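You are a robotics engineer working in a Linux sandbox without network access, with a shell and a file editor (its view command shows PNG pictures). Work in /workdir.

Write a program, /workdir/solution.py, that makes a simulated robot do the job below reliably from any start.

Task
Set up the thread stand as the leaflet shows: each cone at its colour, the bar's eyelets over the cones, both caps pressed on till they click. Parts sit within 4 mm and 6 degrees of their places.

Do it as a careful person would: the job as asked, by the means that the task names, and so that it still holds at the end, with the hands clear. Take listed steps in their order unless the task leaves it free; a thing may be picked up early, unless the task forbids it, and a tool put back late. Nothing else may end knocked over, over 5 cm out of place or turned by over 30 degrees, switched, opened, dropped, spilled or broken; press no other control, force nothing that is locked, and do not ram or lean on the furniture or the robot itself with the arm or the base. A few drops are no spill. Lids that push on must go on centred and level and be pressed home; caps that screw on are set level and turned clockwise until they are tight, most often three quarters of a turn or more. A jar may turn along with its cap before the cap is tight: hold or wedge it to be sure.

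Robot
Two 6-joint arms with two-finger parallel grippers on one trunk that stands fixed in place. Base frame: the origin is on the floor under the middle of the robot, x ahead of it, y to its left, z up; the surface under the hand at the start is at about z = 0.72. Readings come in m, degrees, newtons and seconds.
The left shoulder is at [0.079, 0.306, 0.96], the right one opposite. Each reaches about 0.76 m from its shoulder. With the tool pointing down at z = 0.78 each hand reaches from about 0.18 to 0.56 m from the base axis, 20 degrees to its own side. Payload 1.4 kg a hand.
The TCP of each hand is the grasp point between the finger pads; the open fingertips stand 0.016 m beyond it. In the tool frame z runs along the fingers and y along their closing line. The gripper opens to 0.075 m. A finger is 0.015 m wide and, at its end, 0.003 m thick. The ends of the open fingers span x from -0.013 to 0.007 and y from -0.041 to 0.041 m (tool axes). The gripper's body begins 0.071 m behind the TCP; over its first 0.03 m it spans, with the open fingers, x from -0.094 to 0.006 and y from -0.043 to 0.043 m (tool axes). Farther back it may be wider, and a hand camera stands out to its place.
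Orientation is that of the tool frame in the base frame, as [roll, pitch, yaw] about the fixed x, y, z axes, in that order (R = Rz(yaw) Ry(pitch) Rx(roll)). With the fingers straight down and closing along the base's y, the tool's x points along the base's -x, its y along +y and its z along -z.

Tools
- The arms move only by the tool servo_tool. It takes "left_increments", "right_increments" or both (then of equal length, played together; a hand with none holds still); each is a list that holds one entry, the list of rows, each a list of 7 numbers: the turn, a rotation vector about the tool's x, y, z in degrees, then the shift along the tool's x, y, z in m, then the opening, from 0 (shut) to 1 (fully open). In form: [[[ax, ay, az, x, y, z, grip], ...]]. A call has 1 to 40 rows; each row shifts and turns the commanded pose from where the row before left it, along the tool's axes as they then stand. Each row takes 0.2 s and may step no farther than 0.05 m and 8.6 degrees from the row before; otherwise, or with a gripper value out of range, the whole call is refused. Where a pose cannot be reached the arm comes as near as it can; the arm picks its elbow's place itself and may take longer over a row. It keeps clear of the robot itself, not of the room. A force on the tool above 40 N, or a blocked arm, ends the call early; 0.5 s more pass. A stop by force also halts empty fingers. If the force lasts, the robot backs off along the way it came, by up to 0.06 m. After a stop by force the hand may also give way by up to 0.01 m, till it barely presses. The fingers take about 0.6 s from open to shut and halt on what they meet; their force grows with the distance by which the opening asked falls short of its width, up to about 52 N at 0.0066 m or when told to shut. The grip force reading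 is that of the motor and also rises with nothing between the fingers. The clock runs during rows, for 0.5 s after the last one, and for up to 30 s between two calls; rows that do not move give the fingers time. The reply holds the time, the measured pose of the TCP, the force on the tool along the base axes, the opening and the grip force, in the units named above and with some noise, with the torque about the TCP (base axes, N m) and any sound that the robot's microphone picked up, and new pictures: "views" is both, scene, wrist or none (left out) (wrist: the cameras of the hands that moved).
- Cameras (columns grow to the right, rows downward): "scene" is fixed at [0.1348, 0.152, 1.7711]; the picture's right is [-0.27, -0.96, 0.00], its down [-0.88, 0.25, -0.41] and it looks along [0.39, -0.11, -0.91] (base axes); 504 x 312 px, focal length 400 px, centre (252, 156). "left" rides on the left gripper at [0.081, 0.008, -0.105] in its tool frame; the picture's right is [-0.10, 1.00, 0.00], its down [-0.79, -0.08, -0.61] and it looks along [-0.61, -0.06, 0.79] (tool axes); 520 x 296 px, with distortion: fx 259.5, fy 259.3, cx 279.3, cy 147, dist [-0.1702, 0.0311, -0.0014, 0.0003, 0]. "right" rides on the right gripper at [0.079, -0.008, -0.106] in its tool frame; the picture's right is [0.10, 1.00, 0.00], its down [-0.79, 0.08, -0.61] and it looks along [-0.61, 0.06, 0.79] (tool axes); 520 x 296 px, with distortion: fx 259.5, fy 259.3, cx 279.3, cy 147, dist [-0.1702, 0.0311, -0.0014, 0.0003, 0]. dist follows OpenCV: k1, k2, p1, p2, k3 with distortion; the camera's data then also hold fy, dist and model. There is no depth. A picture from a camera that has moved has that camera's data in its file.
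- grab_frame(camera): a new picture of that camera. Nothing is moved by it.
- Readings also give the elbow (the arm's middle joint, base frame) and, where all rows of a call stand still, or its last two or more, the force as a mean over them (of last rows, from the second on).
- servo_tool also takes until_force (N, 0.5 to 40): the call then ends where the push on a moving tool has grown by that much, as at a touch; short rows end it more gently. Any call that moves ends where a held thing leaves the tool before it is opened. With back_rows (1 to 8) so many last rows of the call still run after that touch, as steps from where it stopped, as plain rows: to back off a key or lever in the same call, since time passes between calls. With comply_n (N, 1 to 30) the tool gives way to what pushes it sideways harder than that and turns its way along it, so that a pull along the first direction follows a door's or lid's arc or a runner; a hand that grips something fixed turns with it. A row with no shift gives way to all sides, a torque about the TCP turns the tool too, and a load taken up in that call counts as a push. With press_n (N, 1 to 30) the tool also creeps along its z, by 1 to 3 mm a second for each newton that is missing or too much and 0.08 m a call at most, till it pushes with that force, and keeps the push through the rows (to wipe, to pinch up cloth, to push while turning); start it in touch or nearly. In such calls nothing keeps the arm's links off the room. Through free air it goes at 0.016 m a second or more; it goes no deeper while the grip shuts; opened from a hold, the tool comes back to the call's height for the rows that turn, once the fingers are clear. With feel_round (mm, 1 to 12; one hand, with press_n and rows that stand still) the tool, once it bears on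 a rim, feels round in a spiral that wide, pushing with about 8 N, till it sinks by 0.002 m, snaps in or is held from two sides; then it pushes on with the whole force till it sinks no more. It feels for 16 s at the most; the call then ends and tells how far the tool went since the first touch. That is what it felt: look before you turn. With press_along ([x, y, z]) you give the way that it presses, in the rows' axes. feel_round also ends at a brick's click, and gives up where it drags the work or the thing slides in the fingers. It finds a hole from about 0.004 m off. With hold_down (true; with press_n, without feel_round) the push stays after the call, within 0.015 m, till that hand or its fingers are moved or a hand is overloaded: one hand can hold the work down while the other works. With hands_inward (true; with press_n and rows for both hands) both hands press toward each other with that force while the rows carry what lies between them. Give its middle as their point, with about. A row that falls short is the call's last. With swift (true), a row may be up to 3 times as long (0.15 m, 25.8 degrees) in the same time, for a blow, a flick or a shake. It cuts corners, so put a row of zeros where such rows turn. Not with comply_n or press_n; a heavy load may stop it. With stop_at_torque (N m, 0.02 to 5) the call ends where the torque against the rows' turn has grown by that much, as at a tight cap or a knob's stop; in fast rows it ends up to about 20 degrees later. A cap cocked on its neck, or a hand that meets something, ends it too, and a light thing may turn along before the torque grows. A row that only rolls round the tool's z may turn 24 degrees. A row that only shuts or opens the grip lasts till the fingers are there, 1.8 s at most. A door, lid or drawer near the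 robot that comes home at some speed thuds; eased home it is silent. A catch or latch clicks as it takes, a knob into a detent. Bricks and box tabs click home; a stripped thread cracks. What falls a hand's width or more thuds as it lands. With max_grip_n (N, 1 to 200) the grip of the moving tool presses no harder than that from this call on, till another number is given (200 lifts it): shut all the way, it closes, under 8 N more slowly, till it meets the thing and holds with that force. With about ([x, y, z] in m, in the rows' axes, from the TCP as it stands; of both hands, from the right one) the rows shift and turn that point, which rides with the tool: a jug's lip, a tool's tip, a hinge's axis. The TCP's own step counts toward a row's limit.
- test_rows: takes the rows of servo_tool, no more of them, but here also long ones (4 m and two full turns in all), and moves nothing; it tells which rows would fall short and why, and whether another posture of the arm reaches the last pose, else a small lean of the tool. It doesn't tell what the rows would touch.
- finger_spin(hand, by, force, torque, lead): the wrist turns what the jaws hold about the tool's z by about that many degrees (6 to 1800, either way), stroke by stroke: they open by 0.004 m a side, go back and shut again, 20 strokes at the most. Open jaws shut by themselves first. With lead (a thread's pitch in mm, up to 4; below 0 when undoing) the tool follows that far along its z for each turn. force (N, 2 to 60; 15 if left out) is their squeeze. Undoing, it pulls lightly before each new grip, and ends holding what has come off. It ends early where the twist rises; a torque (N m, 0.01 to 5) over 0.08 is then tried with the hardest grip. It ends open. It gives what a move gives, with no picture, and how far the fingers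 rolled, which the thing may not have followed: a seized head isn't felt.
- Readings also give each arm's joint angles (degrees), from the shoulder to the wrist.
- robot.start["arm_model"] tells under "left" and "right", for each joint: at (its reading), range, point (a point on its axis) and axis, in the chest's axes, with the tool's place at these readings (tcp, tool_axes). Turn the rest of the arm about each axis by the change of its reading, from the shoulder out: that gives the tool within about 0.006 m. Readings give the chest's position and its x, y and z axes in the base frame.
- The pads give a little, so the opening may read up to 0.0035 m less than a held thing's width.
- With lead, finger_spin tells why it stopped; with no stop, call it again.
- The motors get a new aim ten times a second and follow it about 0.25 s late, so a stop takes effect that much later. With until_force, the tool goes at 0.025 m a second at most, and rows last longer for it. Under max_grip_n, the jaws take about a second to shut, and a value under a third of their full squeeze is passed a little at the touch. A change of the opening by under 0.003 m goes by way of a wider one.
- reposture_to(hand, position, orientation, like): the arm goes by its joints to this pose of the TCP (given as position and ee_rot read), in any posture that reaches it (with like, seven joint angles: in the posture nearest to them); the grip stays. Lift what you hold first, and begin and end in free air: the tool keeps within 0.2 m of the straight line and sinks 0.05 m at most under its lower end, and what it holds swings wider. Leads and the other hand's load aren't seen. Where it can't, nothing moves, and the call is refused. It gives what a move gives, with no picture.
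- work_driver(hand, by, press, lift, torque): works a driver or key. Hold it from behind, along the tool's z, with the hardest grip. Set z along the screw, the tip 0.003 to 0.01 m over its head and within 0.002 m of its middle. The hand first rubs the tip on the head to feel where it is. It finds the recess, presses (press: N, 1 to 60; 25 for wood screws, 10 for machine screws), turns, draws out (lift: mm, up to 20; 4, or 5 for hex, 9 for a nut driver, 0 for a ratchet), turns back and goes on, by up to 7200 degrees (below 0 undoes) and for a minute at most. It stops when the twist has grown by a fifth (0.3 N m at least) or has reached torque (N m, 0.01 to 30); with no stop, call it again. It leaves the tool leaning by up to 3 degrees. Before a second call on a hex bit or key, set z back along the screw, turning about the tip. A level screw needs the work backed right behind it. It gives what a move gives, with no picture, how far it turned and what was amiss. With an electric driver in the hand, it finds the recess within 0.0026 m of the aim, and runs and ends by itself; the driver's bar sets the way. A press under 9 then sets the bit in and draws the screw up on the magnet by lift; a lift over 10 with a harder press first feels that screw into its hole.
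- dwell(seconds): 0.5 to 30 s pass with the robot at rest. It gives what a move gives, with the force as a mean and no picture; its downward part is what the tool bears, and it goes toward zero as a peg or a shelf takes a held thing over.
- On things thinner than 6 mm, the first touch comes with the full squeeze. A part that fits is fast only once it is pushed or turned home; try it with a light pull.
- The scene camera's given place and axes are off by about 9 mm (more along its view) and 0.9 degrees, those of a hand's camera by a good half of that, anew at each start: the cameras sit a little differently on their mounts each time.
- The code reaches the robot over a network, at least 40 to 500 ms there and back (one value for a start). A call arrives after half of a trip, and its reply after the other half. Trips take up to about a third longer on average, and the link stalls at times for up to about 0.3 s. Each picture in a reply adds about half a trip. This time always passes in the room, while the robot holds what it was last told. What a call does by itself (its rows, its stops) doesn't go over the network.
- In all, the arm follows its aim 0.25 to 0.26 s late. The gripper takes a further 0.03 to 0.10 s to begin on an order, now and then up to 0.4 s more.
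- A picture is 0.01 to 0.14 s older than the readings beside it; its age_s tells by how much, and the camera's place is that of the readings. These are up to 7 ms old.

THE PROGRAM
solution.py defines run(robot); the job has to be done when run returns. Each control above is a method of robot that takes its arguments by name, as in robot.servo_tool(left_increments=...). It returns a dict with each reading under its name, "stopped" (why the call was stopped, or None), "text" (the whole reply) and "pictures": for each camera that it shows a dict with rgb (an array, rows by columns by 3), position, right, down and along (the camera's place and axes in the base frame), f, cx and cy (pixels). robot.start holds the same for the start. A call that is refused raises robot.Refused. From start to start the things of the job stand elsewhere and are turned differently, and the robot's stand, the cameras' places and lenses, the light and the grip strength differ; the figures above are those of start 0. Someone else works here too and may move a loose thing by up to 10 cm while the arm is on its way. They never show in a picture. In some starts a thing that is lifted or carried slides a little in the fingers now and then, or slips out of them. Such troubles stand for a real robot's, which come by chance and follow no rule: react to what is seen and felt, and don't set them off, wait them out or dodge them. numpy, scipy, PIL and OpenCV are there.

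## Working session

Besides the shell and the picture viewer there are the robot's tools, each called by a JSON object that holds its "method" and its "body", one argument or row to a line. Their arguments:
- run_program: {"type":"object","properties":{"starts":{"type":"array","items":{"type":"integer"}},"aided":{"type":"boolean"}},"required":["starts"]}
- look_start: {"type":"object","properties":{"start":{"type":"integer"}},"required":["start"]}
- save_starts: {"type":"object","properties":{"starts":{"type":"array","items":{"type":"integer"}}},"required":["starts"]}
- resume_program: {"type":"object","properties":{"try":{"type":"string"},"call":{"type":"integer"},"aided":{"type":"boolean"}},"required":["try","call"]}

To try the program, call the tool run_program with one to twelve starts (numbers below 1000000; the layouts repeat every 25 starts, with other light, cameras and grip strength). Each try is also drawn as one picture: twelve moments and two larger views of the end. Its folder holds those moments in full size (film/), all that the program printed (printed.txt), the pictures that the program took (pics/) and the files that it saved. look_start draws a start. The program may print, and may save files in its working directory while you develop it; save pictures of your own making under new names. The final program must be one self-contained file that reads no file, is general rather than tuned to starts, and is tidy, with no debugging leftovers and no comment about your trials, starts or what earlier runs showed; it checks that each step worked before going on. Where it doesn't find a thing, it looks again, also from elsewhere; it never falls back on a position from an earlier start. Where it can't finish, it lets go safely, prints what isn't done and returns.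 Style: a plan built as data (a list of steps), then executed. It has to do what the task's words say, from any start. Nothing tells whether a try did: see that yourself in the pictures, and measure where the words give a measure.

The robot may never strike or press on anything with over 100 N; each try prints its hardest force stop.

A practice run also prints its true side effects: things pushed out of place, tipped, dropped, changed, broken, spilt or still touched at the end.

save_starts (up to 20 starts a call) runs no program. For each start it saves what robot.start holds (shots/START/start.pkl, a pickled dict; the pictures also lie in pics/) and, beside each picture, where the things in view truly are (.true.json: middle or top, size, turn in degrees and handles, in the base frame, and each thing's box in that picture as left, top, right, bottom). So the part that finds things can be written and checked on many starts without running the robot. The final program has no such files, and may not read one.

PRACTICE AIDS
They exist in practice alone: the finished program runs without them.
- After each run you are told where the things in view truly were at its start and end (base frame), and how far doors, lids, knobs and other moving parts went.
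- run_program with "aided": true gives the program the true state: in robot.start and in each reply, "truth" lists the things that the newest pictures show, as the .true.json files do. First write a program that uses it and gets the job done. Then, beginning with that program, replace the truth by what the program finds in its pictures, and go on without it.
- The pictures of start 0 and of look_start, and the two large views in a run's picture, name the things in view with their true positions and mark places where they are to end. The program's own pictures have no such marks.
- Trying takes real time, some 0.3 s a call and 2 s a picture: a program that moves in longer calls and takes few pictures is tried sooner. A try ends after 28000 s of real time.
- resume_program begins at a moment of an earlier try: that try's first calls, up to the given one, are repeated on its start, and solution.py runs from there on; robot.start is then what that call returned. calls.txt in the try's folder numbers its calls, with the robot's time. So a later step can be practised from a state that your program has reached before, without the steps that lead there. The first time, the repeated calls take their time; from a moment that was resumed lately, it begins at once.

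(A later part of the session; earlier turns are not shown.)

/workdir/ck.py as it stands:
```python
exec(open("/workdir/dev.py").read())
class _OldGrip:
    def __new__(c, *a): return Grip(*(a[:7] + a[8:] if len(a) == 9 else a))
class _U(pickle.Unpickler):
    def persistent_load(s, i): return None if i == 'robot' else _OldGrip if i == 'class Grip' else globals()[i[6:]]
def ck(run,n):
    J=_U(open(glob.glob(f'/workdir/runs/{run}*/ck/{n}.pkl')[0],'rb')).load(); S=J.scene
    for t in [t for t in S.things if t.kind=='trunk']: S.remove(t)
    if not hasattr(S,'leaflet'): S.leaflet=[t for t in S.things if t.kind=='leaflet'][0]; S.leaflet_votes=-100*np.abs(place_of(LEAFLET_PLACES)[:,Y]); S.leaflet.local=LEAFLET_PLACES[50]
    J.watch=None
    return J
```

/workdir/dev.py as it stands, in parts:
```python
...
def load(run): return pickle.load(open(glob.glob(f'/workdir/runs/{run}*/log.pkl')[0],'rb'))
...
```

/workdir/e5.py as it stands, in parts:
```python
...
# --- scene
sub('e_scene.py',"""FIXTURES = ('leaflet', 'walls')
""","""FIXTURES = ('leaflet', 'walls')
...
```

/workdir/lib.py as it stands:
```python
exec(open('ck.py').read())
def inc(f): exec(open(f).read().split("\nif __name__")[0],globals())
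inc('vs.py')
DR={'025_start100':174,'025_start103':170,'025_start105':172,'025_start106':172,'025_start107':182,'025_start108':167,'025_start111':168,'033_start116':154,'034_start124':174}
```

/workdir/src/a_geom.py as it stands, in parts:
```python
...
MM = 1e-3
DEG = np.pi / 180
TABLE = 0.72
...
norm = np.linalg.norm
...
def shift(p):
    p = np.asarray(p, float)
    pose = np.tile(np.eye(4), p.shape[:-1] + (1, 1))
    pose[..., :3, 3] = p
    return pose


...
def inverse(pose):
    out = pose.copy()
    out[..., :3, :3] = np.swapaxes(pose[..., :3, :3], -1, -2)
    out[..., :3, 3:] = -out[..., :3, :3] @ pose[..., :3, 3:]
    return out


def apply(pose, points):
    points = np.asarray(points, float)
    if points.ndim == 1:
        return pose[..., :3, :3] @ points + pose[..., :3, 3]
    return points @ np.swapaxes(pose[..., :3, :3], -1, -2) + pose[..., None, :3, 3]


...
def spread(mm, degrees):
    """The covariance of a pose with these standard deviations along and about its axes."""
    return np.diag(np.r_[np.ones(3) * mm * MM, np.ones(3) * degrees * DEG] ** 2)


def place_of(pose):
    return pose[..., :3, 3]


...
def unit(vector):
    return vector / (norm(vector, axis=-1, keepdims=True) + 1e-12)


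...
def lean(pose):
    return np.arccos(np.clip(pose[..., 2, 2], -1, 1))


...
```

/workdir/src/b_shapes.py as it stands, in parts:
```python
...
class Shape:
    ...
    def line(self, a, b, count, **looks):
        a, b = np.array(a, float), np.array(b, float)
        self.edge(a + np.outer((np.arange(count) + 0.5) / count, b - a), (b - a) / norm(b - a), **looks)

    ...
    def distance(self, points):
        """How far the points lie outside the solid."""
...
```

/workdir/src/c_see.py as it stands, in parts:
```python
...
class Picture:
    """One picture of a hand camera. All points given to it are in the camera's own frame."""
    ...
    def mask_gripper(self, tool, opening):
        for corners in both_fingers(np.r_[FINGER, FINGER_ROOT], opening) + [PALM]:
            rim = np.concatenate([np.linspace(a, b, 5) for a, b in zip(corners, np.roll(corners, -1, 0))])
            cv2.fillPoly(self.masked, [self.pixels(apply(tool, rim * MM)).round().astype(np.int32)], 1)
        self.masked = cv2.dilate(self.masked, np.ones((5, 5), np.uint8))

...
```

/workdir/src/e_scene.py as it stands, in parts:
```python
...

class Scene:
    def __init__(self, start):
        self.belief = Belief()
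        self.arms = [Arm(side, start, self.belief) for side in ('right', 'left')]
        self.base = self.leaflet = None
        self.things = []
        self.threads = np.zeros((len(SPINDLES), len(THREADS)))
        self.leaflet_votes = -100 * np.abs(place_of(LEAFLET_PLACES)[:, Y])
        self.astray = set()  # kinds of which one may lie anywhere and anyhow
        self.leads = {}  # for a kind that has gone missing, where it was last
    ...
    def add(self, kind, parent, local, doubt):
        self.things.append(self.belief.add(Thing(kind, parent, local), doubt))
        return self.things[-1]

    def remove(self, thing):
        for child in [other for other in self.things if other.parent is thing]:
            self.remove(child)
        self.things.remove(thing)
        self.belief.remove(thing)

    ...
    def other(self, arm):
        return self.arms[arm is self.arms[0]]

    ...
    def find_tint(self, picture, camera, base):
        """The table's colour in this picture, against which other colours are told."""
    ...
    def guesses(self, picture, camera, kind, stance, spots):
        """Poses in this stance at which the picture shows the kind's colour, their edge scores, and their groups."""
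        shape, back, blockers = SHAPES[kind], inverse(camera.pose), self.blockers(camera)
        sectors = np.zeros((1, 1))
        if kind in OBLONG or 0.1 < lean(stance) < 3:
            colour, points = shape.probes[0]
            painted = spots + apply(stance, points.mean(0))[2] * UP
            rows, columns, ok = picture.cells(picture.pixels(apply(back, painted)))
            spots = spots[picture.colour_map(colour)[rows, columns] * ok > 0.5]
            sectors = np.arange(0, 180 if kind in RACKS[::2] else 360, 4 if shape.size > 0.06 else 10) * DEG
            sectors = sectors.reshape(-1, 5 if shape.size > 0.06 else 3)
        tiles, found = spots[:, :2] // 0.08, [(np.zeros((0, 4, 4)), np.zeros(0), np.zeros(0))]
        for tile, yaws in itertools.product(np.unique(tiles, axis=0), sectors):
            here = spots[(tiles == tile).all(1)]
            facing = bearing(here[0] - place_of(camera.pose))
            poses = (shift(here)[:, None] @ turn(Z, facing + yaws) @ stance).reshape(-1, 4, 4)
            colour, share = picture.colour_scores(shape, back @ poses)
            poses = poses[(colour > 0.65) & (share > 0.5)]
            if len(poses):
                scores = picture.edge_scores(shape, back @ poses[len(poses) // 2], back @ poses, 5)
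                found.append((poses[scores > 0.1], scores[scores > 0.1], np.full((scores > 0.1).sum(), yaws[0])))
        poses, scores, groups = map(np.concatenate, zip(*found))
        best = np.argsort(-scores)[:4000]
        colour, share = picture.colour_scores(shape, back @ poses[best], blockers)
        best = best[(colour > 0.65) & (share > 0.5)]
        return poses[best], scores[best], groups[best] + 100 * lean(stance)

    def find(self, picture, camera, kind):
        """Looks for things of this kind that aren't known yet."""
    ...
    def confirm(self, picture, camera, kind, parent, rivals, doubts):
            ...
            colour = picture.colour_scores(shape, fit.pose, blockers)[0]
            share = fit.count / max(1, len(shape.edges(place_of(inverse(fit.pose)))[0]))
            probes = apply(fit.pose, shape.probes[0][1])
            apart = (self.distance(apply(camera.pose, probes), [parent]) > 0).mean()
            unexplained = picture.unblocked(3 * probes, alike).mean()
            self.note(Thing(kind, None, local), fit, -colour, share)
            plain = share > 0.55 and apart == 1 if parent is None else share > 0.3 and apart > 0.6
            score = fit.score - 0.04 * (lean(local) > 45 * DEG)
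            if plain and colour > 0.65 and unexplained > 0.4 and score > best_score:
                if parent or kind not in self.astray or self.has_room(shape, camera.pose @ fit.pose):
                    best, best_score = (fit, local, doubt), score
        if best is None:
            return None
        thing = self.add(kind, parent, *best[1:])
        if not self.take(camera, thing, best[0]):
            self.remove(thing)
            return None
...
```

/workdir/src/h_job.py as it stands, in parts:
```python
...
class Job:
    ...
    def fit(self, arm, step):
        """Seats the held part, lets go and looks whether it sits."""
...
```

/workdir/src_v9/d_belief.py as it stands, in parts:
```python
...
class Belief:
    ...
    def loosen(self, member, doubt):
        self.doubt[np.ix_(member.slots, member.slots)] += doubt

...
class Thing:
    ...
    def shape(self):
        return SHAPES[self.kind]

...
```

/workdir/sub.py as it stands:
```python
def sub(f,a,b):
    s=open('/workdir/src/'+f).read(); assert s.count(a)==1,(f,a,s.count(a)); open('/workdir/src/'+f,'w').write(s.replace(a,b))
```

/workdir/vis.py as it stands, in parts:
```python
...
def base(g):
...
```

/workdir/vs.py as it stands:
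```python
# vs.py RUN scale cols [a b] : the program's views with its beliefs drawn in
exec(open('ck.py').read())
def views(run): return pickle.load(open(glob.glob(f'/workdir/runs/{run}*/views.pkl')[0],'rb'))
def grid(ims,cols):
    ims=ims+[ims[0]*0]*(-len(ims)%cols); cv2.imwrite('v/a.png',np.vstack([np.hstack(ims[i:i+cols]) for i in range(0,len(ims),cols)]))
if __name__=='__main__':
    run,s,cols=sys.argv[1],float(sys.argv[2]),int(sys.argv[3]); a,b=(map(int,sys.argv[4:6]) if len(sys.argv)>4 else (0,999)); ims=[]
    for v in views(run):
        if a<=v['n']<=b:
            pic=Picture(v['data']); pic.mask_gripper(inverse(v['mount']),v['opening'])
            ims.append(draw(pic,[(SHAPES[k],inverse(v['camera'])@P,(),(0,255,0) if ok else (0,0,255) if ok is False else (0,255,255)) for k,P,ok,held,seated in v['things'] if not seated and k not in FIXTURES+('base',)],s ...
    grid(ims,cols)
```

```bash
cd /workdir; cat t83.py; cat t82.py; cat dev.py; cat src/d_belief.py | sed -n 1,229p
```

```text
exec(open('lib.py').read())
import resource
def vshot(v,things):
    v=dict(v); v['camera']=things[0][1]@inverse(v['things'][0][1])@v['camera']
    p=Picture(v['data'])
    for k,P,*_ in things:
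        if k in (*CONES,'mast'): p.mask(apply(inverse(v['camera'])@P,SHAPES[k].skin))
    p.mask_gripper(inverse(v['mount']),v['opening']); return Shot(None,None,v['camera'],p)
def truth(L,n,name='mast'):
    for i in range(n,0,-1):
        t=[(x['centre'],x.get('tilt')) for x in L[i][2].get('truth',[]) if x['name']==name]
        if t: return t
if __name__=='__main__':
  ims=[]
  for run,n in (('150',166),('153',168),('155',164),('156',172),('156',207),('159',203),('160',178),('160',246),('161',185),('161',256)):
    run='035_start'+run; V=views(run); L=load(run); J=ck(run,n); S=J.scene
    for t in S.loose('mast'):
        if t.parent is None: S.remove(t)
    later=[v for v in V if n-10<v['n']<=n]
    fix=later[0]['things'][0][1]@inverse(V[10]['things'][0][1]); old=[(k,fix@P) for k,P,*_ in V[10]['things']]
    pairs=[(vshot(a,old),vshot(b,b['things'])) for a,b in zip(V[:10],later)]
    S.say=lambda *w: print(run[-3:],n,*w[1:3],'%.1f'%w[3],w[4].round(0),end=' ')
    t0=time.time(); P=fallen_mast(S,pairs); print('%.0fs'%(time.time()-t0),resource.getrusage(0).ru_maxrss//1024,'MB\n    ',truth(L,n),flush=True)
    if P is not None:
        k=np.argsort([-novelty(*p,P[None])[0] for p in pairs])[0]; s=pairs[k][1]
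        ims.append(draw(s.picture,[(SHAPES['mast'],inverse(s.camera)@P)],s=1,text='%s %d'%(run[-3:],n)))
  grid(ims,3)
exec(open('lib.py').read())
for run,a in (('035_start160',233),('035_start161',243),('035_start150',153),('035_start156',236)):
    L=load(run); last=None
    for i,(n,k,r) in enumerate(L):
        if i>=a and r.get('truth'):
            t=[{k:v for k,v in x.items() if k not in('box','size','name')} for x in r['truth'] if x['name'] in (('guide bar',) if a==236 else ('mast',))]
            s=str(t)
            if s!=last and t and i<a+45: print(run[-3:],i,s[:330])
            last=s if t else last
import glob,pickle,json,sys,os,time
for _f in sorted(glob.glob('/workdir/src/[a-y]_*.py')): exec(compile(open(_f).read(),_f,'exec'))
np.set_printoptions(suppress=True,linewidth=170,precision=2)
from lv import sheet
U=np.array([1e3]*3+[1/DEG]*3)
def load(run): return pickle.load(open(glob.glob(f'/workdir/runs/{run}*/log.pkl')[0],'rb'))
def draw(pic,items,s=2,crop=None,text=''):
    im=cv2.resize(pic.rgb.astype(np.uint8)[...,::-1],None,fx=s,fy=s,interpolation=cv2.INTER_CUBIC)
    for shape,T,*o in items:
        col=o[1] if len(o)>1 else (0,255,0)
        for u in pic.outline(shape,T,o[0] if o else ())[1]: cv2.circle(im,tuple(np.round(((u+.5)*s-.5)*8).astype(int)),6,col,-1,cv2.LINE_AA,3)
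    if crop is not None:
        x0,y0,x1,y1=[int(max(0,c*s)) for c in crop]; im=im[y0:y1,x0:x1]
    im=np.ascontiguousarray(im[::-1,::-1]); cv2.putText(im,text,(3,14),0,0.5,(0,255,255),1); return im

# ---------------------------------------------------------------- what the robot believes

class Belief:
    """A Kalman filter over a tree of poses. Doubts are twists in each pose's own axes."""

    def __init__(self):
        self.doubt = np.zeros((0, 0))
        self.members = []

    def add(self, member, doubt):
        member.slots = len(self.doubt) + np.arange(len(doubt))
        self.doubt = np.pad(self.doubt, (0, len(doubt)))
        self.members.append(member)
        self.loosen(member, doubt)
        return member

    def remove(self, member):
        self.members.remove(member)
        self.doubt = np.delete(np.delete(self.doubt, member.slots, 0), member.slots, 1)
        for other in self.members:
            other.slots = other.slots - len(member.slots) * (other.slots > member.slots[0])

    def loosen(self, member, doubt):
        self.doubt[np.ix_(member.slots, member.slots)] += doubt

    def fade(self, slots, keep, doubt):
        """Keeps only a share of what is known about these slots, and adds new doubt."""
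        self.doubt[slots] *= keep
        self.doubt[:, slots] *= keep
        self.doubt[np.ix_(slots, slots)] += doubt

    def reset(self, thing, parent, local, doubt):
        thing.parent, thing.local = parent, local
        self.fade(thing.slots, 0, doubt)

    def slopes(self, member):
        out = np.zeros((6, len(self.doubt)))
        if member is not None:
            if member.parent is not None:
                out = adjoint(inverse(member.local)) @ self.slopes(member.parent)
            out[:, member.slots] += member.own_slopes()
        return out

    def relative(self, origin, member):
        """The member's pose as seen from origin (None is the room), and its slopes over the state."""
        pose = member.pose if origin is None else inverse(origin.pose) @ member.pose
        return pose, self.slopes(member) - adjoint(inverse(pose)) @ self.slopes(origin)

    def doubt_between(self, origin, member):
        slopes = self.relative(origin, member)[1]
        return slopes @ self.doubt @ slopes.T

    def attach(self, thing, parent):
        """From now on the thing rides with this parent."""
        local, slopes = self.relative(parent, thing)
        change = np.eye(len(self.doubt))
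        change[thing.slots] = slopes
        self.doubt = change @ self.doubt @ change.T
        thing.parent, thing.local = parent, local

    def spin(self, thing, angle):
        """Turns the frame of a round thing about its axis, which changes nothing."""
        change = np.eye(len(self.doubt))
        change[np.ix_(thing.slots, thing.slots)] = adjoint(turn(Z, -angle))
        self.doubt = change @ self.doubt @ change.T
        thing.local = thing.local @ turn(Z, angle)

    def surprise(self, origin, member, measured, weight):
        """The squared distance, in standard deviations, of a measured pose from the expected one."""
        pose, slopes = self.relative(origin, member)
        off = to_twist(inverse(pose) @ measured)
        return off @ np.linalg.solve(np.eye(6) + weight @ slopes @ self.doubt @ slopes.T, weight @ off)

    def absorb(self, origin, member, measured, weight, pull=np.zeros(6)):
        """Takes in a measured pose of the member, with its inverse covariance."""
        total = np.zeros(len(self.doubt))
        for _ in range(4):
            pose, slopes = self.relative(origin, member)
            off = to_twist(inverse(pose) @ measured) + slopes @ total
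            linked = self.doubt @ slopes.T
            gain = linked @ np.linalg.inv(np.eye(6) + weight @ slopes @ linked)
            step = gain @ (weight @ off + pull) - total
            total += step
            for other in self.members:
                other.correct(step[other.slots])
            if np.abs(step).max() < 2e-3:
                break
        self.doubt -= gain @ weight @ linked.T
        self.doubt = (self.doubt + self.doubt.T) / 2


class Thing:
    """Anything with a pose: a part, the stand, a camera."""

    def __init__(self, kind, parent, local):
        self.kind, self.parent, self.local = kind, parent, local
        self.seat = None
        self.sightings = self.misses = self.tries = 0

    @property
    def shape(self):
        return SHAPES[self.kind]

    @property
    def pose(self):
        return self.local if self.parent is None else self.parent.pose @ self.local

    @property
    def middle(self):
        return apply(self.pose, self.shape.middle)

    @staticmethod
    def own_slopes():
        return np.eye(6)

    def correct(self, step):
        self.local = self.local @ from_twist(step)


FRICTION = np.array([0.28, 0.8, 0.6, 0.6, 0.48, 0.33]) * DEG
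PLAY = np.array([3.0, 0.8, 0.5, 0.2, 1.9, 1.1]) * 1e-3
JOINT_ZEROS = np.array([0, 0, -13.77, 13.79, -90, 0]) * DEG
USUAL = np.array([0, 35, 60, 50, 0, 0]) * DEG
REST = np.array([8, -12, 95, 82, 0, 0]) * DEG
DRIFT = np.array([0.06, 0.07, 0.1, 0.12, 0.1, 0.1]) * DEG
STRETCHED = 30 * DEG  # with the elbow bent less than this, the joints trail more and settle slowly
FLEX = 0.08  # what share of a joint's strain bends the link beyond it


class Arm:
    """One arm: its readings, and the errors that lie between them and the fingers' true pose.

    The errors are, six of each: the joints' zeros, gains, sag and play, a drift that is
    forgotten as the arm moves, the pose of the arm's root and that of the fingers.
    """

    parent = None

    def __init__(self, side, start, belief):
        self.side, self.belief = side, belief
        model = start['arm_model'][side]
        self.root = shift(np.add(start['chest position'], (*model['point'][0][:2], model['point'][1][2])))
        self.errors = np.zeros(42)
        self.errors[18:24] = -PLAY
        widths = np.r_[[0.04] * 6, [0.008] * 6, [0.005] * 6, [0.0006] * 6, DRIFT]
        belief.add(self, np.diag(np.r_[widths ** 2, np.diag(spread(7, 1.2)), np.diag(spread(1.5, 0.4))]))
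        self.slack, self.strain = np.zeros(6), np.zeros(6)
        self.q = self.joints_in(start)
        self.command = self.q.copy()
        self.opening = start[side + '_opening']
        self.lead = np.array([-FRICTION, FRICTION])
        self.grip = 1.0
        self.adrift = True
        self.held = self.hold = None
        self.refresh()
        self.rest = self.true_frames(REST * (np.sign(self.root[1, 3]), 1, 1, 1, 1, 1))
        picture = start['pictures'][side]
        mount = shift(picture['position'])
        mount[:3, :3] = Rotation.from_matrix(np.c_[picture['right'], picture['down'], picture['along']]).as_matrix()
        self.camera = belief.add(Thing('camera', self, inverse(self.read_pose(start)) @ mount), spread(6, 0.6))

    def read_pose(self, reply):
        pose = shift(reply[self.side + '_position'])
        pose[:3, :3] = Rotation.from_euler('xyz', reply[self.side + '_ee_rot'], degrees=True).as_matrix()
        return pose

    def joints_in(self, reply):
        """The joint angles, made finer than they are read by way of the tool's position."""
        q = np.radians(reply[self.side + '_joint angles'])[[0, 1, 3, 4, 5, 6]] + JOINT_ZEROS
        q = q * (-1, 1, 1, 1, -1, -1) if self.side == 'left' else q
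        frames = forward(q)
        off = to_twist(inverse(self.root @ frames[6]) @ self.read_pose(reply)) * (7, 7, 7, 1, 1, 1)
        slopes = jacobian(frames) * np.c_[[7, 7, 7, 1, 1, 1]]
        return q + np.linalg.solve(slopes.T @ slopes + np.eye(6), slopes.T @ off)

    @staticmethod
    def bends(q, slack):
        return np.stack(np.broadcast_arrays(1.0, q - USUAL, weight_torques(forward(q)), slack, 1.0), -2)

    def true_frames(self, q, slack=0.0):
        bent = q + (self.bends(q, slack) * self.errors[:30].reshape(5, 6)).sum(-2)
        frames = self.root @ from_twist(self.errors[30:36]) @ forward(bent)
        frames[..., 6, :, :] = frames[..., 6, :, :] @ from_twist(self.errors[36:])
        return frames

    def joints_for(self, pose, slack=0.0):
        """The readings at which the fingers truly stand at the pose, and how far inside their limits."""
        root, fingers = self.root @ from_twist(self.errors[30:36]), from_twist(self.errors[36:])
        bent = backward(inverse(root) @ pose @ inverse(fingers))
        q = bent
        for _ in range(2):
            q = bent - (self.bends(q, slack) * self.errors[:30].reshape(5, 6)).sum(-2)
        room = np.minimum(q - LIMITS[0], LIMITS[1] - q).min(-1)
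        return q, np.where(bent[..., 2] > 0, room, -1.0)

    def refresh(self):
        self.frames = self.true_frames(self.q - FLEX * self.strain, self.slack)
        self.pose = self.frames[6]

    def own_slopes(self):
        joints = jacobian(self.frames)
        root = adjoint(inverse(self.pose) @ self.root @ from_twist(self.errors[30:36]))
        return np.concatenate([joints * row for row in self.bends(self.q, self.slack)] + [root, np.eye(6)], 1)

    def correct(self, step):
        self.errors += step
        self.refresh()

    def follow(self, reply, commands=()):
        """Takes in the readings after these commands: on which side of its play each joint lies, and
        its strain, which is its lag beyond what friction explains."""
        q, motor, last = self.joints_in(reply), self.q, self.q
        for command in commands:
            motor = np.clip(motor, command - FRICTION, command + FRICTION)
            stop = np.where(np.abs(motor - q) > 0.35 * DEG, motor, last)
            self.slack, last = np.clip(self.slack + (stop - last) / PLAY, -1, 1), stop
        lag = commands[-1] - q if len(commands) else np.zeros(6)
        bound = 2.5 * FRICTION * (1 + (STRETCHED / 1.5 / max(q[2], LIMITS[0, 2])) ** 4)
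        strain = lag - np.clip(lag, -bound, bound)
        self.slack = np.where(strain, np.sign(strain), np.clip(self.slack + (q - last) / PLAY, -1, 1))
        way = norm(q - self.q) + 10 * norm(strain - self.strain)
        keep = np.exp(-(way + 0.01 * (way > 0.1 * DEG)) / 0.4)
        self.errors[24:30] *= keep
        drift = np.diag(DRIFT ** 2 + (2 * FLEX * norm(strain)) ** 2)
        self.belief.fade(self.slots[24:30], keep, drift * (1 - keep ** 2))
        self.q, self.strain, self.opening = q, strain, reply[self.side + '_opening']
        self.refresh()
```

```bash
cd /workdir; cat > t84.py <<'EOF'
# offline: look for a bar that is astray in stored views
exec(open('lib.py').read())
def scene_of(J0,v,without='bar'):
    J=pickle.loads(J0) if isinstance(J0,bytes) else J0; S=J.scene
    for t in list(S.things):
        if t in S.things: S.remove(t)
    S.belief.doubt*=0
    for k,P,ok,held,seated in v['things']:
        if k!=without and not held:
            t=S.add(k,None,P,spread(0,0)); t.sightings=5
            if k=='base': S.base=t
            if k=='leaflet': S.leaflet=t
    arm=[a for a in S.arms if a.side==v['side']][0]; o=S.other(arm); o.pose=shift((0,0,5))
    arm.camera.local=inverse(arm.pose)@v['camera']; S.belief.loosen(arm.camera,spread(1.5,0.4))
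    pic=Picture(v['data']); pic.mask_gripper(inverse(v['mount']),v['opening'])
    return S,arm,pic
def truth(L,n,name='guide bar'):
    for i in list(range(n,len(L)))+list(range(n,0,-1)):
        t=[x for x in L[i][2].get('truth',[]) if x['name']==name]
        if t: return t[0]
CASES={'a':[('036_start168',228,228,234),('036_start166',227,227,251),('036_start165',228,228,236),('036_start171',241,241,245),('036_start168',211,211,217)],
       'b':[('036_start162',None,0,12),('036_start164',None,0,12),('036_start169',None,0,12),('036_start163',None,150,200)]}
if __name__=='__main__':
  out=[]
  for run,c,a,b in CASES[sys.argv[1]]:
    V=views(run); L=load(run); c=c or min(int(os.path.basename(f)[:-4]) for f in glob.glob(f'runs/{run}/ck/*.pkl'))
    for v in V:
        if a<=v['n']<=b and v['things']:
            S,arm,pic=scene_of(ck(run,c),v); S.astray={'bar'}; S.nooks={}; notes=[]
            if not S.find_tint(pic,arm.camera,S.base.pose): continue
            S.note=lambda t,f,col,sh: notes.append((f,col,sh))
            t0=time.time(); found=S.find(pic,arm.camera,'bar'); T=truth(L,v['n']); s=''
            for t in found:
                P=inverse(arm.camera.pose)@t.pose; f=min(notes,key=lambda n:norm(place_of(n[0].pose)-place_of(P)))
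                gaps=np.minimum(S.distance(apply(t.pose,t.shape.skin),[t]),apply(t.pose,t.shape.skin)[:,2]-TABLE); y=t.shape.skin[:,1]
                s='%s lean %.0f off %.0f facing %.2f score %.2f n %d gaps %.0f %.0f'%(t.middle,lean(t.pose)/DEG,norm(t.middle-T['centre'])/MM,abs(P[:3,2]@unit(apply(P,t.shape.middle))),f[0].score,f[0].count,gaps[y<0].min()/MM,gaps[y>0].min()/MM)
            print(run[-3:],v['n'],'%.0fs'%(time.time()-t0),np.array(T['centre']),s,flush=True)
EOF
(python t84.py a > o_a.txt 2>&1 &) ; timeout 570 python t84.py b > o_b.txt 2>&1; cat o_a.txt o_b.txt
```

```text
168 228 18s [0.39 0.05 0.73] [0.58 0.   0.76] lean 44 off 195 facing 0.05 score 0.75 n 82 gaps -3 -4
168 229 16s [0.39 0.05 0.73] [ 0.75 -0.32  0.75] lean 33 off 519 facing 0.01 score 0.81 n 81 gaps 8 -2
168 230 17s [0.39 0.05 0.73] [0.6  0.01 0.84] lean 31 off 240 facing 0.07 score 0.69 n 124 gaps -4 -3
168 232 7s [0.39 0.05 0.73] 
168 233 5s [0.39 0.05 0.73] [ 0.76 -0.28  0.75] lean 32 off 498 facing 0.02 score 0.72 n 148 gaps 8 9
168 234 3s [0.39 0.05 0.73] [ 0.76 -0.3   0.75] lean 33 off 512 facing 0.04 score 0.74 n 148 gaps 6 2
166 227 15s [0.54 0.05 0.77] [0.57 0.03 0.76] lean 50 off 35 facing 0.05 score 0.83 n 101 gaps -7 -2
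166 228 22s [0.54 0.05 0.77] 
166 229 0s [0.54 0.05 0.77] 
166 230 0s [0.54 0.05 0.77] 
166 232 14s [0.54 0.05 0.77] [ 0.74 -0.24  0.75] lean 27 off 347 facing 0.04 score 0.79 n 139 gaps 6 -0
166 233 7s [0.54 0.05 0.77] 
166 234 5s [0.54 0.05 0.77] 
166 235 15s [0.54 0.05 0.77] [ 0.45 -0.01  0.86] lean 45 off 142 facing 0.01 score 0.84 n 59 gaps 50 22
166 236 15s [0.54 0.05 0.77] [0.53 0.05 0.8 ] lean 45 off 32 facing 0.03 score 0.71 n 139 gaps -4 -4
166 237 16s [0.54 0.05 0.77] 
166 239 13s [0.54 0.05 0.77] [0.57 0.03 0.76] lean 45 off 25 facing 0.19 score 0.70 n 199 gaps 3 2
166 240 13s [0.54 0.05 0.77] 
166 242 7s [0.54 0.05 0.77] [0.57 0.01 0.76] lean 49 off 44 facing 0.00 score 0.76 n 62 gaps -5 -4
166 244 15s [0.54 0.05 0.77] [0.57 0.01 0.76] lean 52 off 51 facing 0.04 score 0.71 n 168 gaps 0 -4
166 245 14s [0.54 0.05 0.77] [0.56 0.12 0.86] lean 34 off 122 facing 0.11 score 0.72 n 117 gaps 26 -3
166 246 13s [0.54 0.05 0.77] [0.57 0.06 0.77] lean 51 off 29 facing 0.12 score 0.77 n 152 gaps -5 -4
166 247 14s [0.54 0.05 0.77] [0.57 0.01 0.76] lean 60 off 50 facing 0.03 score 0.73 n 151 gaps -1 -1
166 248 19s [0.54 0.05 0.77] 
166 249 12s [0.54 0.05 0.77] [0.57 0.04 0.76] lean 45 off 26 facing 0.24 score 0.69 n 209 gaps 2 4
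166 250 15s [0.54 0.05 0.77] [0.58 0.01 0.76] lean 63 off 51 facing 0.03 score 0.74 n 119 gaps -2 -2
166 251 21s [0.54 0.05 0.77] 
165 228 13s [0.46 0.22 0.73] [0.57 0.07 0.76] lean 45 off 186 facing 0.07 score 0.76 n 100 gaps -2 -1
165 229 10s [0.46 0.22 0.73] 
165 230 22s [0.46 0.22 0.73] 
165 232 16s [0.46 0.22 0.73] 
165 234 8s [0.46 0.22 0.73] [0.56 0.   0.76] lean 45 off 248 facing 0.07 score 0.78 n 143 gaps 2 2
165 235 11s [0.46 0.22 0.73] [ 0.57 -0.02  0.76] lean 45 off 266 facing 0.11 score 0.73 n 118 gaps -3 -6
165 236 18s [0.46 0.22 0.73] 
171 241 13s [0.54 0.05 0.77] [0.57 0.04 0.87] lean 45 off 100 facing 0.09 score 0.71 n 142 gaps 8 8
171 242 18s [0.54 0.05 0.77] [0.57 0.13 0.86] lean 44 off 128 facing 0.03 score 0.70 n 117 gaps 32 -4
171 243 15s [0.54 0.05 0.77] [0.58 0.01 0.76] lean 51 off 55 facing 0.09 score 0.68 n 87 gaps -4 -5
171 244 17s [0.54 0.05 0.77] [0.57 0.09 0.77] lean 53 off 50 facing 0.06 score 0.71 n 106 gaps 3 -3
171 245 13s [0.54 0.05 0.77] [0.57 0.03 0.76] lean 53 off 37 facing 0.04 score 0.77 n 122 gaps -4 -5
168 211 16s [0.44 0.02 0.74] [0.58 0.   0.76] lean 45 off 135 facing 0.03 score 0.73 n 83 gaps -5 -3
168 213 17s [0.44 0.02 0.74] [ 0.58 -0.04  0.76] lean 49 off 149 facing 0.02 score 0.75 n 92 gaps 3 -5
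168 214 11s [0.44 0.02 0.74] [ 0.57 -0.    0.77] lean 53 off 134 facing 0.04 score 0.74 n 199 gaps -5 -1
168 215 9s [0.44 0.02 0.74] [0.45 0.02 0.74] lean 0 off 6 facing 0.72 score 0.83 n 174 gaps 0 1
162 6 11s [0.39 0.01 0.73] [ 0.56 -0.01  0.76] lean 45 off 175 facing 0.07 score 0.76 n 188 gaps -1 -2
162 7 15s [0.39 0.01 0.73] [0.55 0.03 0.76] lean 45 off 168 facing 0.06 score 0.81 n 119 gaps 2 2
162 8 11s [0.39 0.01 0.73] [ 0.56 -0.09  0.76] lean 45 off 203 facing 0.09 score 0.74 n 157 gaps -3 5
162 9 7s [0.39 0.01 0.73] [ 0.55 -0.08  0.76] lean 45 off 193 facing 0.01 score 0.69 n 148 gaps 4 -1
162 10 9s [0.39 0.01 0.73] [0.37 0.   0.73] lean 0 off 17 facing 0.75 score 0.80 n 238 gaps -0 -0
162 11 12s [0.39 0.01 0.73] [0.56 0.03 0.76] lean 45 off 181 facing 0.08 score 0.72 n 209 gaps 1 3
162 12 13s [0.39 0.01 0.73] [0.58 0.08 0.84] lean 30 off 235 facing 0.11 score 0.72 n 152 gaps 8 37
164 6 11s [0.4  0.05 0.73] [ 0.57 -0.02  0.76] lean 45 off 190 facing 0.08 score 0.76 n 173 gaps 4 4
164 7 16s [0.4  0.05 0.73] [0.39 0.04 0.73] lean 0 off 13 facing 0.90 score 0.76 n 220 gaps 0 -0
164 8 12s [0.4  0.05 0.73] [ 0.56 -0.04  0.77] lean 49 off 192 facing 0.04 score 0.72 n 201 gaps 8 -3
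164 9 6s [0.4  0.05 0.73] [ 0.56 -0.04  0.76] lean 45 off 195 facing 0.01 score 0.74 n 87 gaps -1 5
164 10 11s [0.4  0.05 0.73] [0.39 0.04 0.73] lean 0 off 12 facing 0.70 score 0.76 n 207 gaps -0 -0
164 11 18s [0.4  0.05 0.73] [0.56 0.01 0.76] lean 45 off 176 facing 0.08 score 0.76 n 193 gaps 0 -0
164 12 19s [0.4  0.05 0.73] [0.53 0.07 0.79] lean 45 off 153 facing 0.06 score 0.80 n 148 gaps 11 11
169 6 12s [0.43 0.01 0.73] [ 0.6  -0.    0.76] lean 45 off 172 facing 0.00 score 0.75 n 81 gaps -5 2
169 7 17s [0.43 0.01 0.73] [ 0.56 -0.05  0.79] lean 45 off 161 facing 0.03 score 0.76 n 59 gaps 2 2
169 8 13s [0.43 0.01 0.73] [ 0.6  -0.05  0.75] lean 45 off 180 facing 0.02 score 0.76 n 170 gaps -2 -2
169 9 9s [0.43 0.01 0.73] [ 0.6  -0.09  0.76] lean 45 off 197 facing 0.10 score 0.76 n 55 gaps 3 3
169 10 6s [0.43 0.01 0.73] [0.42 0.01 0.73] lean 0 off 14 facing 0.70 score 0.83 n 240 gaps -0 -0
169 11 13s [0.43 0.01 0.73] [0.57 0.05 0.79] lean 45 off 161 facing 0.03 score 0.74 n 129 gaps 9 10
169 12 3s [0.43 0.01 0.73] [0.61 0.36 0.75] lean 45 off 392 facing 0.07 score 0.71 n 150 gaps -0 -4
163 151 12s [0.44 0.03 0.73] 
163 154 13s [0.44 0.03 0.73] [ 0.59 -0.4   0.73] lean 18 off 454 facing 0.03 score 0.78 n 65 gaps -1 0
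163 155 16s [0.44 0.03 0.73] 
163 156 7s [0.44 0.03 0.73] [0.52 0.16 0.85] lean 18 off 201 facing 0.00 score 0.78 n 69 gaps 23 35
163 159 15s [0.44 0.03 0.73] 
163 161 15s [0.44 0.03 0.73] 
163 164 15s [0.44 0.03 0.73] 
163 165 12s [0.44 0.03 0.73] [0.61 0.08 0.76] lean 45 off 184 facing 0.08 score 0.69 n 168 gaps 2 2
163 166 15s [0.44 0.03 0.73] 
163 167 12s [0.44 0.03 0.73] [0.58 0.07 0.79] lean 48 off 167 facing 0.05 score 0.70 n 118 gaps -3 -7
163 168 13s [0.44 0.03 0.73] [0.61 0.08 0.76] lean 47 off 187 facing 0.03 score 0.69 n 91 gaps -2 -2
163 170 12s [0.44 0.03 0.73] [0.61 0.01 0.77] lean 58 off 181 facing 0.04 score 0.79 n 236 gaps 2 2
163 171 10s [0.44 0.03 0.73] [0.62 0.02 0.76] lean 45 off 183 facing 0.03 score 0.77 n 92 gaps -1 -2
163 174 6s [0.44 0.03 0.73] 
163 177 8s [0.44 0.03 0.73] 
163 178 16s [0.44 0.03 0.73] 
163 180 15s [0.44 0.03 0.73] 
163 181 12s [0.44 0.03 0.73] 
163 182 15s [0.44 0.03 0.73] 
163 185 13s [0.44 0.03 0.73] 
163 186 18s [0.44 0.03 0.73] 
163 189 6s [0.44 0.03 0.73] 
163 195 4s [0.44 0.03 0.73] 
163 196 10s [0.44 0.03 0.73] [0.59 0.1  0.8 ] lean 45 off 180 facing 0.06 score 0.73 n 164 gaps -0 -4
163 197 15s [0.44 0.03 0.73] 
163 198 9s [0.44 0.03 0.73] [0.61 0.13 0.76] lean 45 off 205 facing 0.09 score 0.71 n 126 gaps -4 3
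```

```bash
cd /workdir; python - <<'EOF'
from sub import sub
sub('e_scene.py','''class Scene:
    def __init__(self, start):''','''def telling(kind, poses):
    """Which poses in the camera's frame show enough of this kind: seen edge-on, the bar is like any white line."""
    return (kind != 'bar') | (np.abs((poses[..., :3, Z] * unit(place_of(poses))).sum(-1)) > 0.36)


class Scene:
    def __init__(self, start):''')
sub('e_scene.py','''            poses = poses[(colour > 0.65) & (share > 0.5)]
            if len(poses):''','''            poses = poses[(colour > 0.65) & (share > 0.5) & telling(kind, back @ poses)]
            if len(poses):''')
sub('e_scene.py','''            if plain and colour > 0.65 and unexplained > 0.4 and score > best_score:''','''            if plain and telling(kind, fit.pose) and colour > 0.65 and unexplained > 0.4 and score > best_score:''')
EOF
grep -n "def unit" -A3 src/a_geom.py; grep -n "def place_of" -A3 src/a_geom.py
(python t84.py a > o_a.txt 2>&1 &) ; timeout 570 python t84.py b > o_b.txt 2>&1; cat o_a.txt o_b.txt | grep lean; wc -l o_a.txt o_b.txt
```

```text
90:def unit(vector):
91-    return vector / (norm(vector, axis=-1, keepdims=True) + 1e-12)
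92-
93-
82:def place_of(pose):
83-    return pose[..., :3, 3]
84-
85-
165 228 10s [0.46 0.22 0.73] [ 0.57 -0.02  0.8 ] lean 50 off 279 facing 0.38 score 0.72 n 198 gaps -6 -3
165 235 9s [0.46 0.22 0.73] [0.45 0.22 0.73] lean 8 off 3 facing 0.46 score 0.85 n 218 gaps 0 -1
168 213 12s [0.44 0.02 0.74] [0.45 0.02 0.74] lean 0 off 5 facing 0.88 score 0.80 n 141 gaps 0 1
168 214 7s [0.44 0.02 0.74] [0.45 0.02 0.74] lean 0 off 4 facing 0.75 score 0.81 n 149 gaps 1 1
162 6 8s [0.39 0.01 0.73] [0.37 0.   0.73] lean 0 off 15 facing 0.87 score 0.76 n 226 gaps -0 -0
162 7 10s [0.39 0.01 0.73] [0.37 0.   0.73] lean 0 off 16 facing 0.95 score 0.79 n 176 gaps -0 -0
162 10 6s [0.39 0.01 0.73] [0.37 0.   0.73] lean 0 off 17 facing 0.75 score 0.80 n 238 gaps -0 -0
162 11 9s [0.39 0.01 0.73] [0.38 0.   0.73] lean 18 off 13 facing 0.90 score 0.73 n 209 gaps -0 -0
164 7 11s [0.4  0.05 0.73] [0.39 0.04 0.73] lean 0 off 13 facing 0.90 score 0.76 n 220 gaps 0 -0
164 10 8s [0.4  0.05 0.73] [0.39 0.04 0.73] lean 0 off 12 facing 0.70 score 0.76 n 207 gaps -0 -0
164 11 13s [0.4  0.05 0.73] [0.39 0.04 0.73] lean 18 off 13 facing 0.94 score 0.79 n 226 gaps -0 -0
169 6 9s [0.43 0.01 0.73] [0.42 0.01 0.73] lean 0 off 14 facing 0.83 score 0.82 n 172 gaps -0 -0
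169 7 13s [0.43 0.01 0.73] [0.42 0.01 0.73] lean 0 off 13 facing 0.91 score 0.83 n 186 gaps -0 -0
169 10 4s [0.43 0.01 0.73] [0.42 0.01 0.73] lean 0 off 14 facing 0.70 score 0.83 n 240 gaps -0 -0
169 11 12s [0.43 0.01 0.73] [0.42 0.02 0.74] lean 18 off 16 facing 0.94 score 0.69 n 227 gaps -0 -0
163 170 8s [0.44 0.03 0.73] [0.43 0.03 0.73] lean 0 off 11 facing 0.70 score 0.86 n 202 gaps -0 -0
  42 o_a.txt
  48 o_b.txt
  90 total
```

```bash
cd /workdir; grep -l "DROP" runs/*/printed.txt > /tmp/forced.txt; grep -H -i "(bar)\|(mast)\|(cap)" runs/*/printed.txt | grep -v forced | cut -c1-200 | tail -70
```

```text
runs/029_start84/printed.txt:Trying again (cap): stopped in row 6 (left hand): the arm was blocked; the commanded pose is now the measured one.
runs/029_start84/printed.txt:Trying again (cap): the cap does not go home.
runs/029_start84/printed.txt:Trying again (cap): the cap does not go home.
runs/029_start84/printed.txt:Trying again (cap): stopped in row 6 (left hand): the arm was blocked; the commanded pose is now the measured one.
runs/029_start84/printed.txt:Trying again (cap): the cap does not go home.
runs/029_start84/printed.txt:Trying again (cap): stopped in row 6 (left hand): the arm was blocked; the commanded pose is now the measured one.
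runs/029_start84/printed.txt:Trying again (cap): a place is out of reach.
runs/029_start84/printed.txt:Trying again (cap): a place is out of reach.
runs/029_start84/printed.txt:Trying again (cap): the way to the cap is not free.
runs/032_start89/printed.txt:Trying again (mast): stopped in row 15 (left hand): the held thing left the tool; the commanded pose is now the measured one.
runs/032_start89/printed.txt:Trying again (mast): the mast is not where it was.
runs/033_start116/printed.txt:Trying again (mast): the held thing left the tool.
runs/033_start116/printed.txt:Trying again (mast): the way to the mast is not free.
runs/033_start116/printed.txt:Trying again (mast): the mast is not where it was.
runs/033_start116/printed.txt:Trying again (mast): the way to the mast is not free.
runs/034_start124/printed.txt:Trying again (mast): the held thing left the tool.
runs/034_start124/printed.txt:Trying again (mast): the mast is not where it was.
runs/034_start124/printed.txt:Trying again (mast): the way to the mast is not free.
runs/035_start150/printed.txt:Trying again (mast): a place is out of reach.
runs/035_start150/printed.txt:Trying again (mast): the mast lies badly in the hand.
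runs/035_start150/printed.txt:Trying again (mast): the mast lies badly in the hand.
runs/035_start151/printed.txt:Trying again (mast): the way to the mast is not free.
runs/035_start153/printed.txt:Trying again (mast): the mast is not where it was.
runs/035_start153/printed.txt:Trying again (mast): the mast is not where it was.
runs/035_start153/printed.txt:Trying again (mast): the mast is not where it was.
runs/035_start153/printed.txt:Trying again (mast): the mast is not where it was.
runs/035_start153/printed.txt:Trying again (mast): the mast is not where it was.
runs/035_start153/printed.txt:Trying again (mast): the mast is not where it was.
runs/035_start153/printed.txt:Trying again (mast): the mast is not where it was.
runs/035_start153/printed.txt:Trying again (mast): the mast is not where it was.
runs/035_start153/printed.txt:Trying again (mast): the mast is not where it was.
runs/035_start153/printed.txt:Trying again (mast): the mast is not where it was.
runs/035_start155/printed.txt:Trying again (mast): the mast is not where it was.
runs/035_start155/printed.txt:Trying again (mast): the mast is not where it was.
runs/035_start155/printed.txt:Trying again (mast): the mast is not where it was.
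runs/035_start155/printed.txt:Trying again (mast): the mast is not where it was.
runs/035_start155/printed.txt:Trying again (mast): the mast is not where it was.
runs/035_start155/printed.txt:Trying again (mast): the way to the mast is not free.
runs/035_start155/printed.txt:Trying again (mast): the mast is not where it was.
runs/035_start155/printed.txt:Trying again (mast): the mast is not where it was.
runs/035_start155/printed.txt:Trying again (mast): the mast is not where it was.
runs/035_start155/printed.txt:Trying again (mast): the mast is not where it was.
runs/035_start156/printed.txt:Trying again (cap): the cap is not where it was.
runs/035_start157/printed.txt:Trying again (mast): the mast is not where it was.
runs/035_start160/printed.txt:Trying again (mast): the mast is not where it was.
runs/035_start160/printed.txt:Trying again (mast): the mast is not where it was.
runs/035_start160/printed.txt:Trying again (mast): the mast is not where it was.
runs/035_start160/printed.txt:Trying again (mast): the mast is not where it was.
runs/035_start160/printed.txt:Trying again (mast): the mast is not where it was.
runs/035_start160/printed.txt:Trying again (mast): the mast is not where it was.
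runs/035_start160/printed.txt:Trying again (mast): the mast is not where it was.
runs/035_start160/printed.txt:Trying again (mast): the mast is not where it was.
runs/035_start160/printed.txt:Trying again (mast): the mast is not where it was.
runs/035_start161/printed.txt:Trying again (mast): the mast is not where it was.
runs/035_start161/printed.txt:Trying again (mast): the mast is not where it was.
runs/035_start161/printed.txt:Trying again (mast): the mast is not where it was.
runs/035_start161/printed.txt:Trying again (mast): the mast is not where it was.
runs/035_start161/printed.txt:Trying again (mast): the mast is not where it was.
runs/035_start161/printed.txt:Trying again (mast): the mast is not where it was.
runs/035_start161/printed.txt:Trying again (mast): the mast is not where it was.
runs/035_start161/printed.txt:Trying again (mast): the mast is not where it was.
runs/035_start161/printed.txt:Trying again (mast): the mast is not where it was.
runs/036_start162/printed.txt:Trying again (bar): the bar is not where it was.
runs/036_start162/printed.txt:Trying again (cap): the cap is not where it was.
runs/036_start164/printed.txt:Trying again (mast): the way to the mast is not free.
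runs/036_start164/printed.txt:Trying again (cap): the cap is not where it was.
runs/036_start166/printed.txt:Trying again (bar): the bar is not where it was.
runs/036_start168/printed.txt:Trying again (bar): the bar is not where it was.
runs/036_start170/printed.txt:Trying again (mast): the way to the mast is not free.
runs/036_start170/printed.txt:Trying again (mast): a place is out of reach.
```

```bash
cd /workdir; cat > t85.py <<'EOF'
exec(open('lib.py').read())
for d in sorted(glob.glob('runs/03[3-6]*/out.txt')+glob.glob('runs/02[5-9]*/out.txt')+glob.glob('runs/030*/out.txt')+glob.glob('runs/031*/out.txt')):
    run=d.split('/')[1]; ns=[int(l.split()[0]) for l in open(d) if 'FORCED DROP bar' in l or 'bar has slipped' in l and 'MISHAP' in l]
    if not ns or not os.path.exists(f'runs/{run}/log.pkl'): continue
    L=load(run); b=L[0][2]
    base=[x for r in L for x in r[2].get('truth',[]) if 'base' in x['name'] or 'stand' in x['name']][:1]
    for n in ns:
        T=[x for r in L[n+1:n+25] for x in r[2].get('truth',[]) if x['name']=='guide bar'][:1]
        print(run,n,base and base[0]['centre'],[{k:v for k,v in x.items() if k not in('box','name','handles')} for x in T])
EOF
python t85.py
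```

```text
025_start101 220 [] []
035_start156 236 [0.522, -0.03, 0.761] [{'centre': [0.436, -0.03, 0.732], 'size': [0.25, 0.073, 0.012], 'yaw': -90.0, 'tilt': 16, 'foot_top_z': [0.716, 0.748]}]
036_start162 211 [0.522, 0.02, 0.761] [{'centre': [0.419, 0.022, 0.726], 'size': [0.25, 0.073, 0.012], 'yaw': -91.0, 'tilt': 180, 'foot_top_z': [0.72, 0.732]}]
036_start162 257 [0.522, 0.02, 0.761] [{'centre': [0.492, 0.053, 0.842], 'size': [0.25, 0.073, 0.012], 'yaw': 88.0, 'tilt': 180, 'foot_top_z': [0.836, 0.848]}]
036_start164 243 [0.522, 0.07, 0.761] [{'centre': [0.396, 0.053, 0.726], 'size': [0.25, 0.073, 0.012], 'yaw': -90.0, 'tilt': 0, 'foot_top_z': [0.72, 0.732]}]
036_start164 254 [0.522, 0.07, 0.761] [{'centre': [0.42, 0.052, 0.726], 'size': [0.25, 0.073, 0.012], 'yaw': -89.0, 'tilt': 0, 'foot_top_z': [0.72, 0.732]}]
036_start165 226 [0.522, 0.02, 0.761] [{'centre': [0.457, 0.222, 0.734], 'size': [0.25, 0.073, 0.012], 'yaw': -116.0, 'tilt': 7, 'foot_top_z': [0.715, 0.753]}]
036_start166 225 [0.522, 0.02, 0.761] [{'centre': [0.544, 0.047, 0.77], 'size': [0.25, 0.073, 0.012], 'yaw': -90.0, 'tilt': 90, 'foot_top_z': [0.734, 0.807]}]
036_start168 209 [0.522, 0.02, 0.761] [{'centre': [0.444, 0.023, 0.74], 'size': [0.25, 0.073, 0.012], 'yaw': -90.0, 'tilt': 0, 'foot_top_z': [0.734, 0.746]}]
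036_start168 226 [0.522, 0.02, 0.761] [{'centre': [0.389, 0.052, 0.726], 'size': [0.25, 0.073, 0.012], 'yaw': -98.0, 'tilt': 0, 'foot_top_z': [0.72, 0.732]}]
036_start171 239 [0.522, 0.02, 0.761] [{'centre': [0.542, 0.047, 0.77], 'size': [0.25, 0.073, 0.012], 'yaw': -89.0, 'tilt': 90, 'foot_top_z': [0.734, 0.807]}]
```

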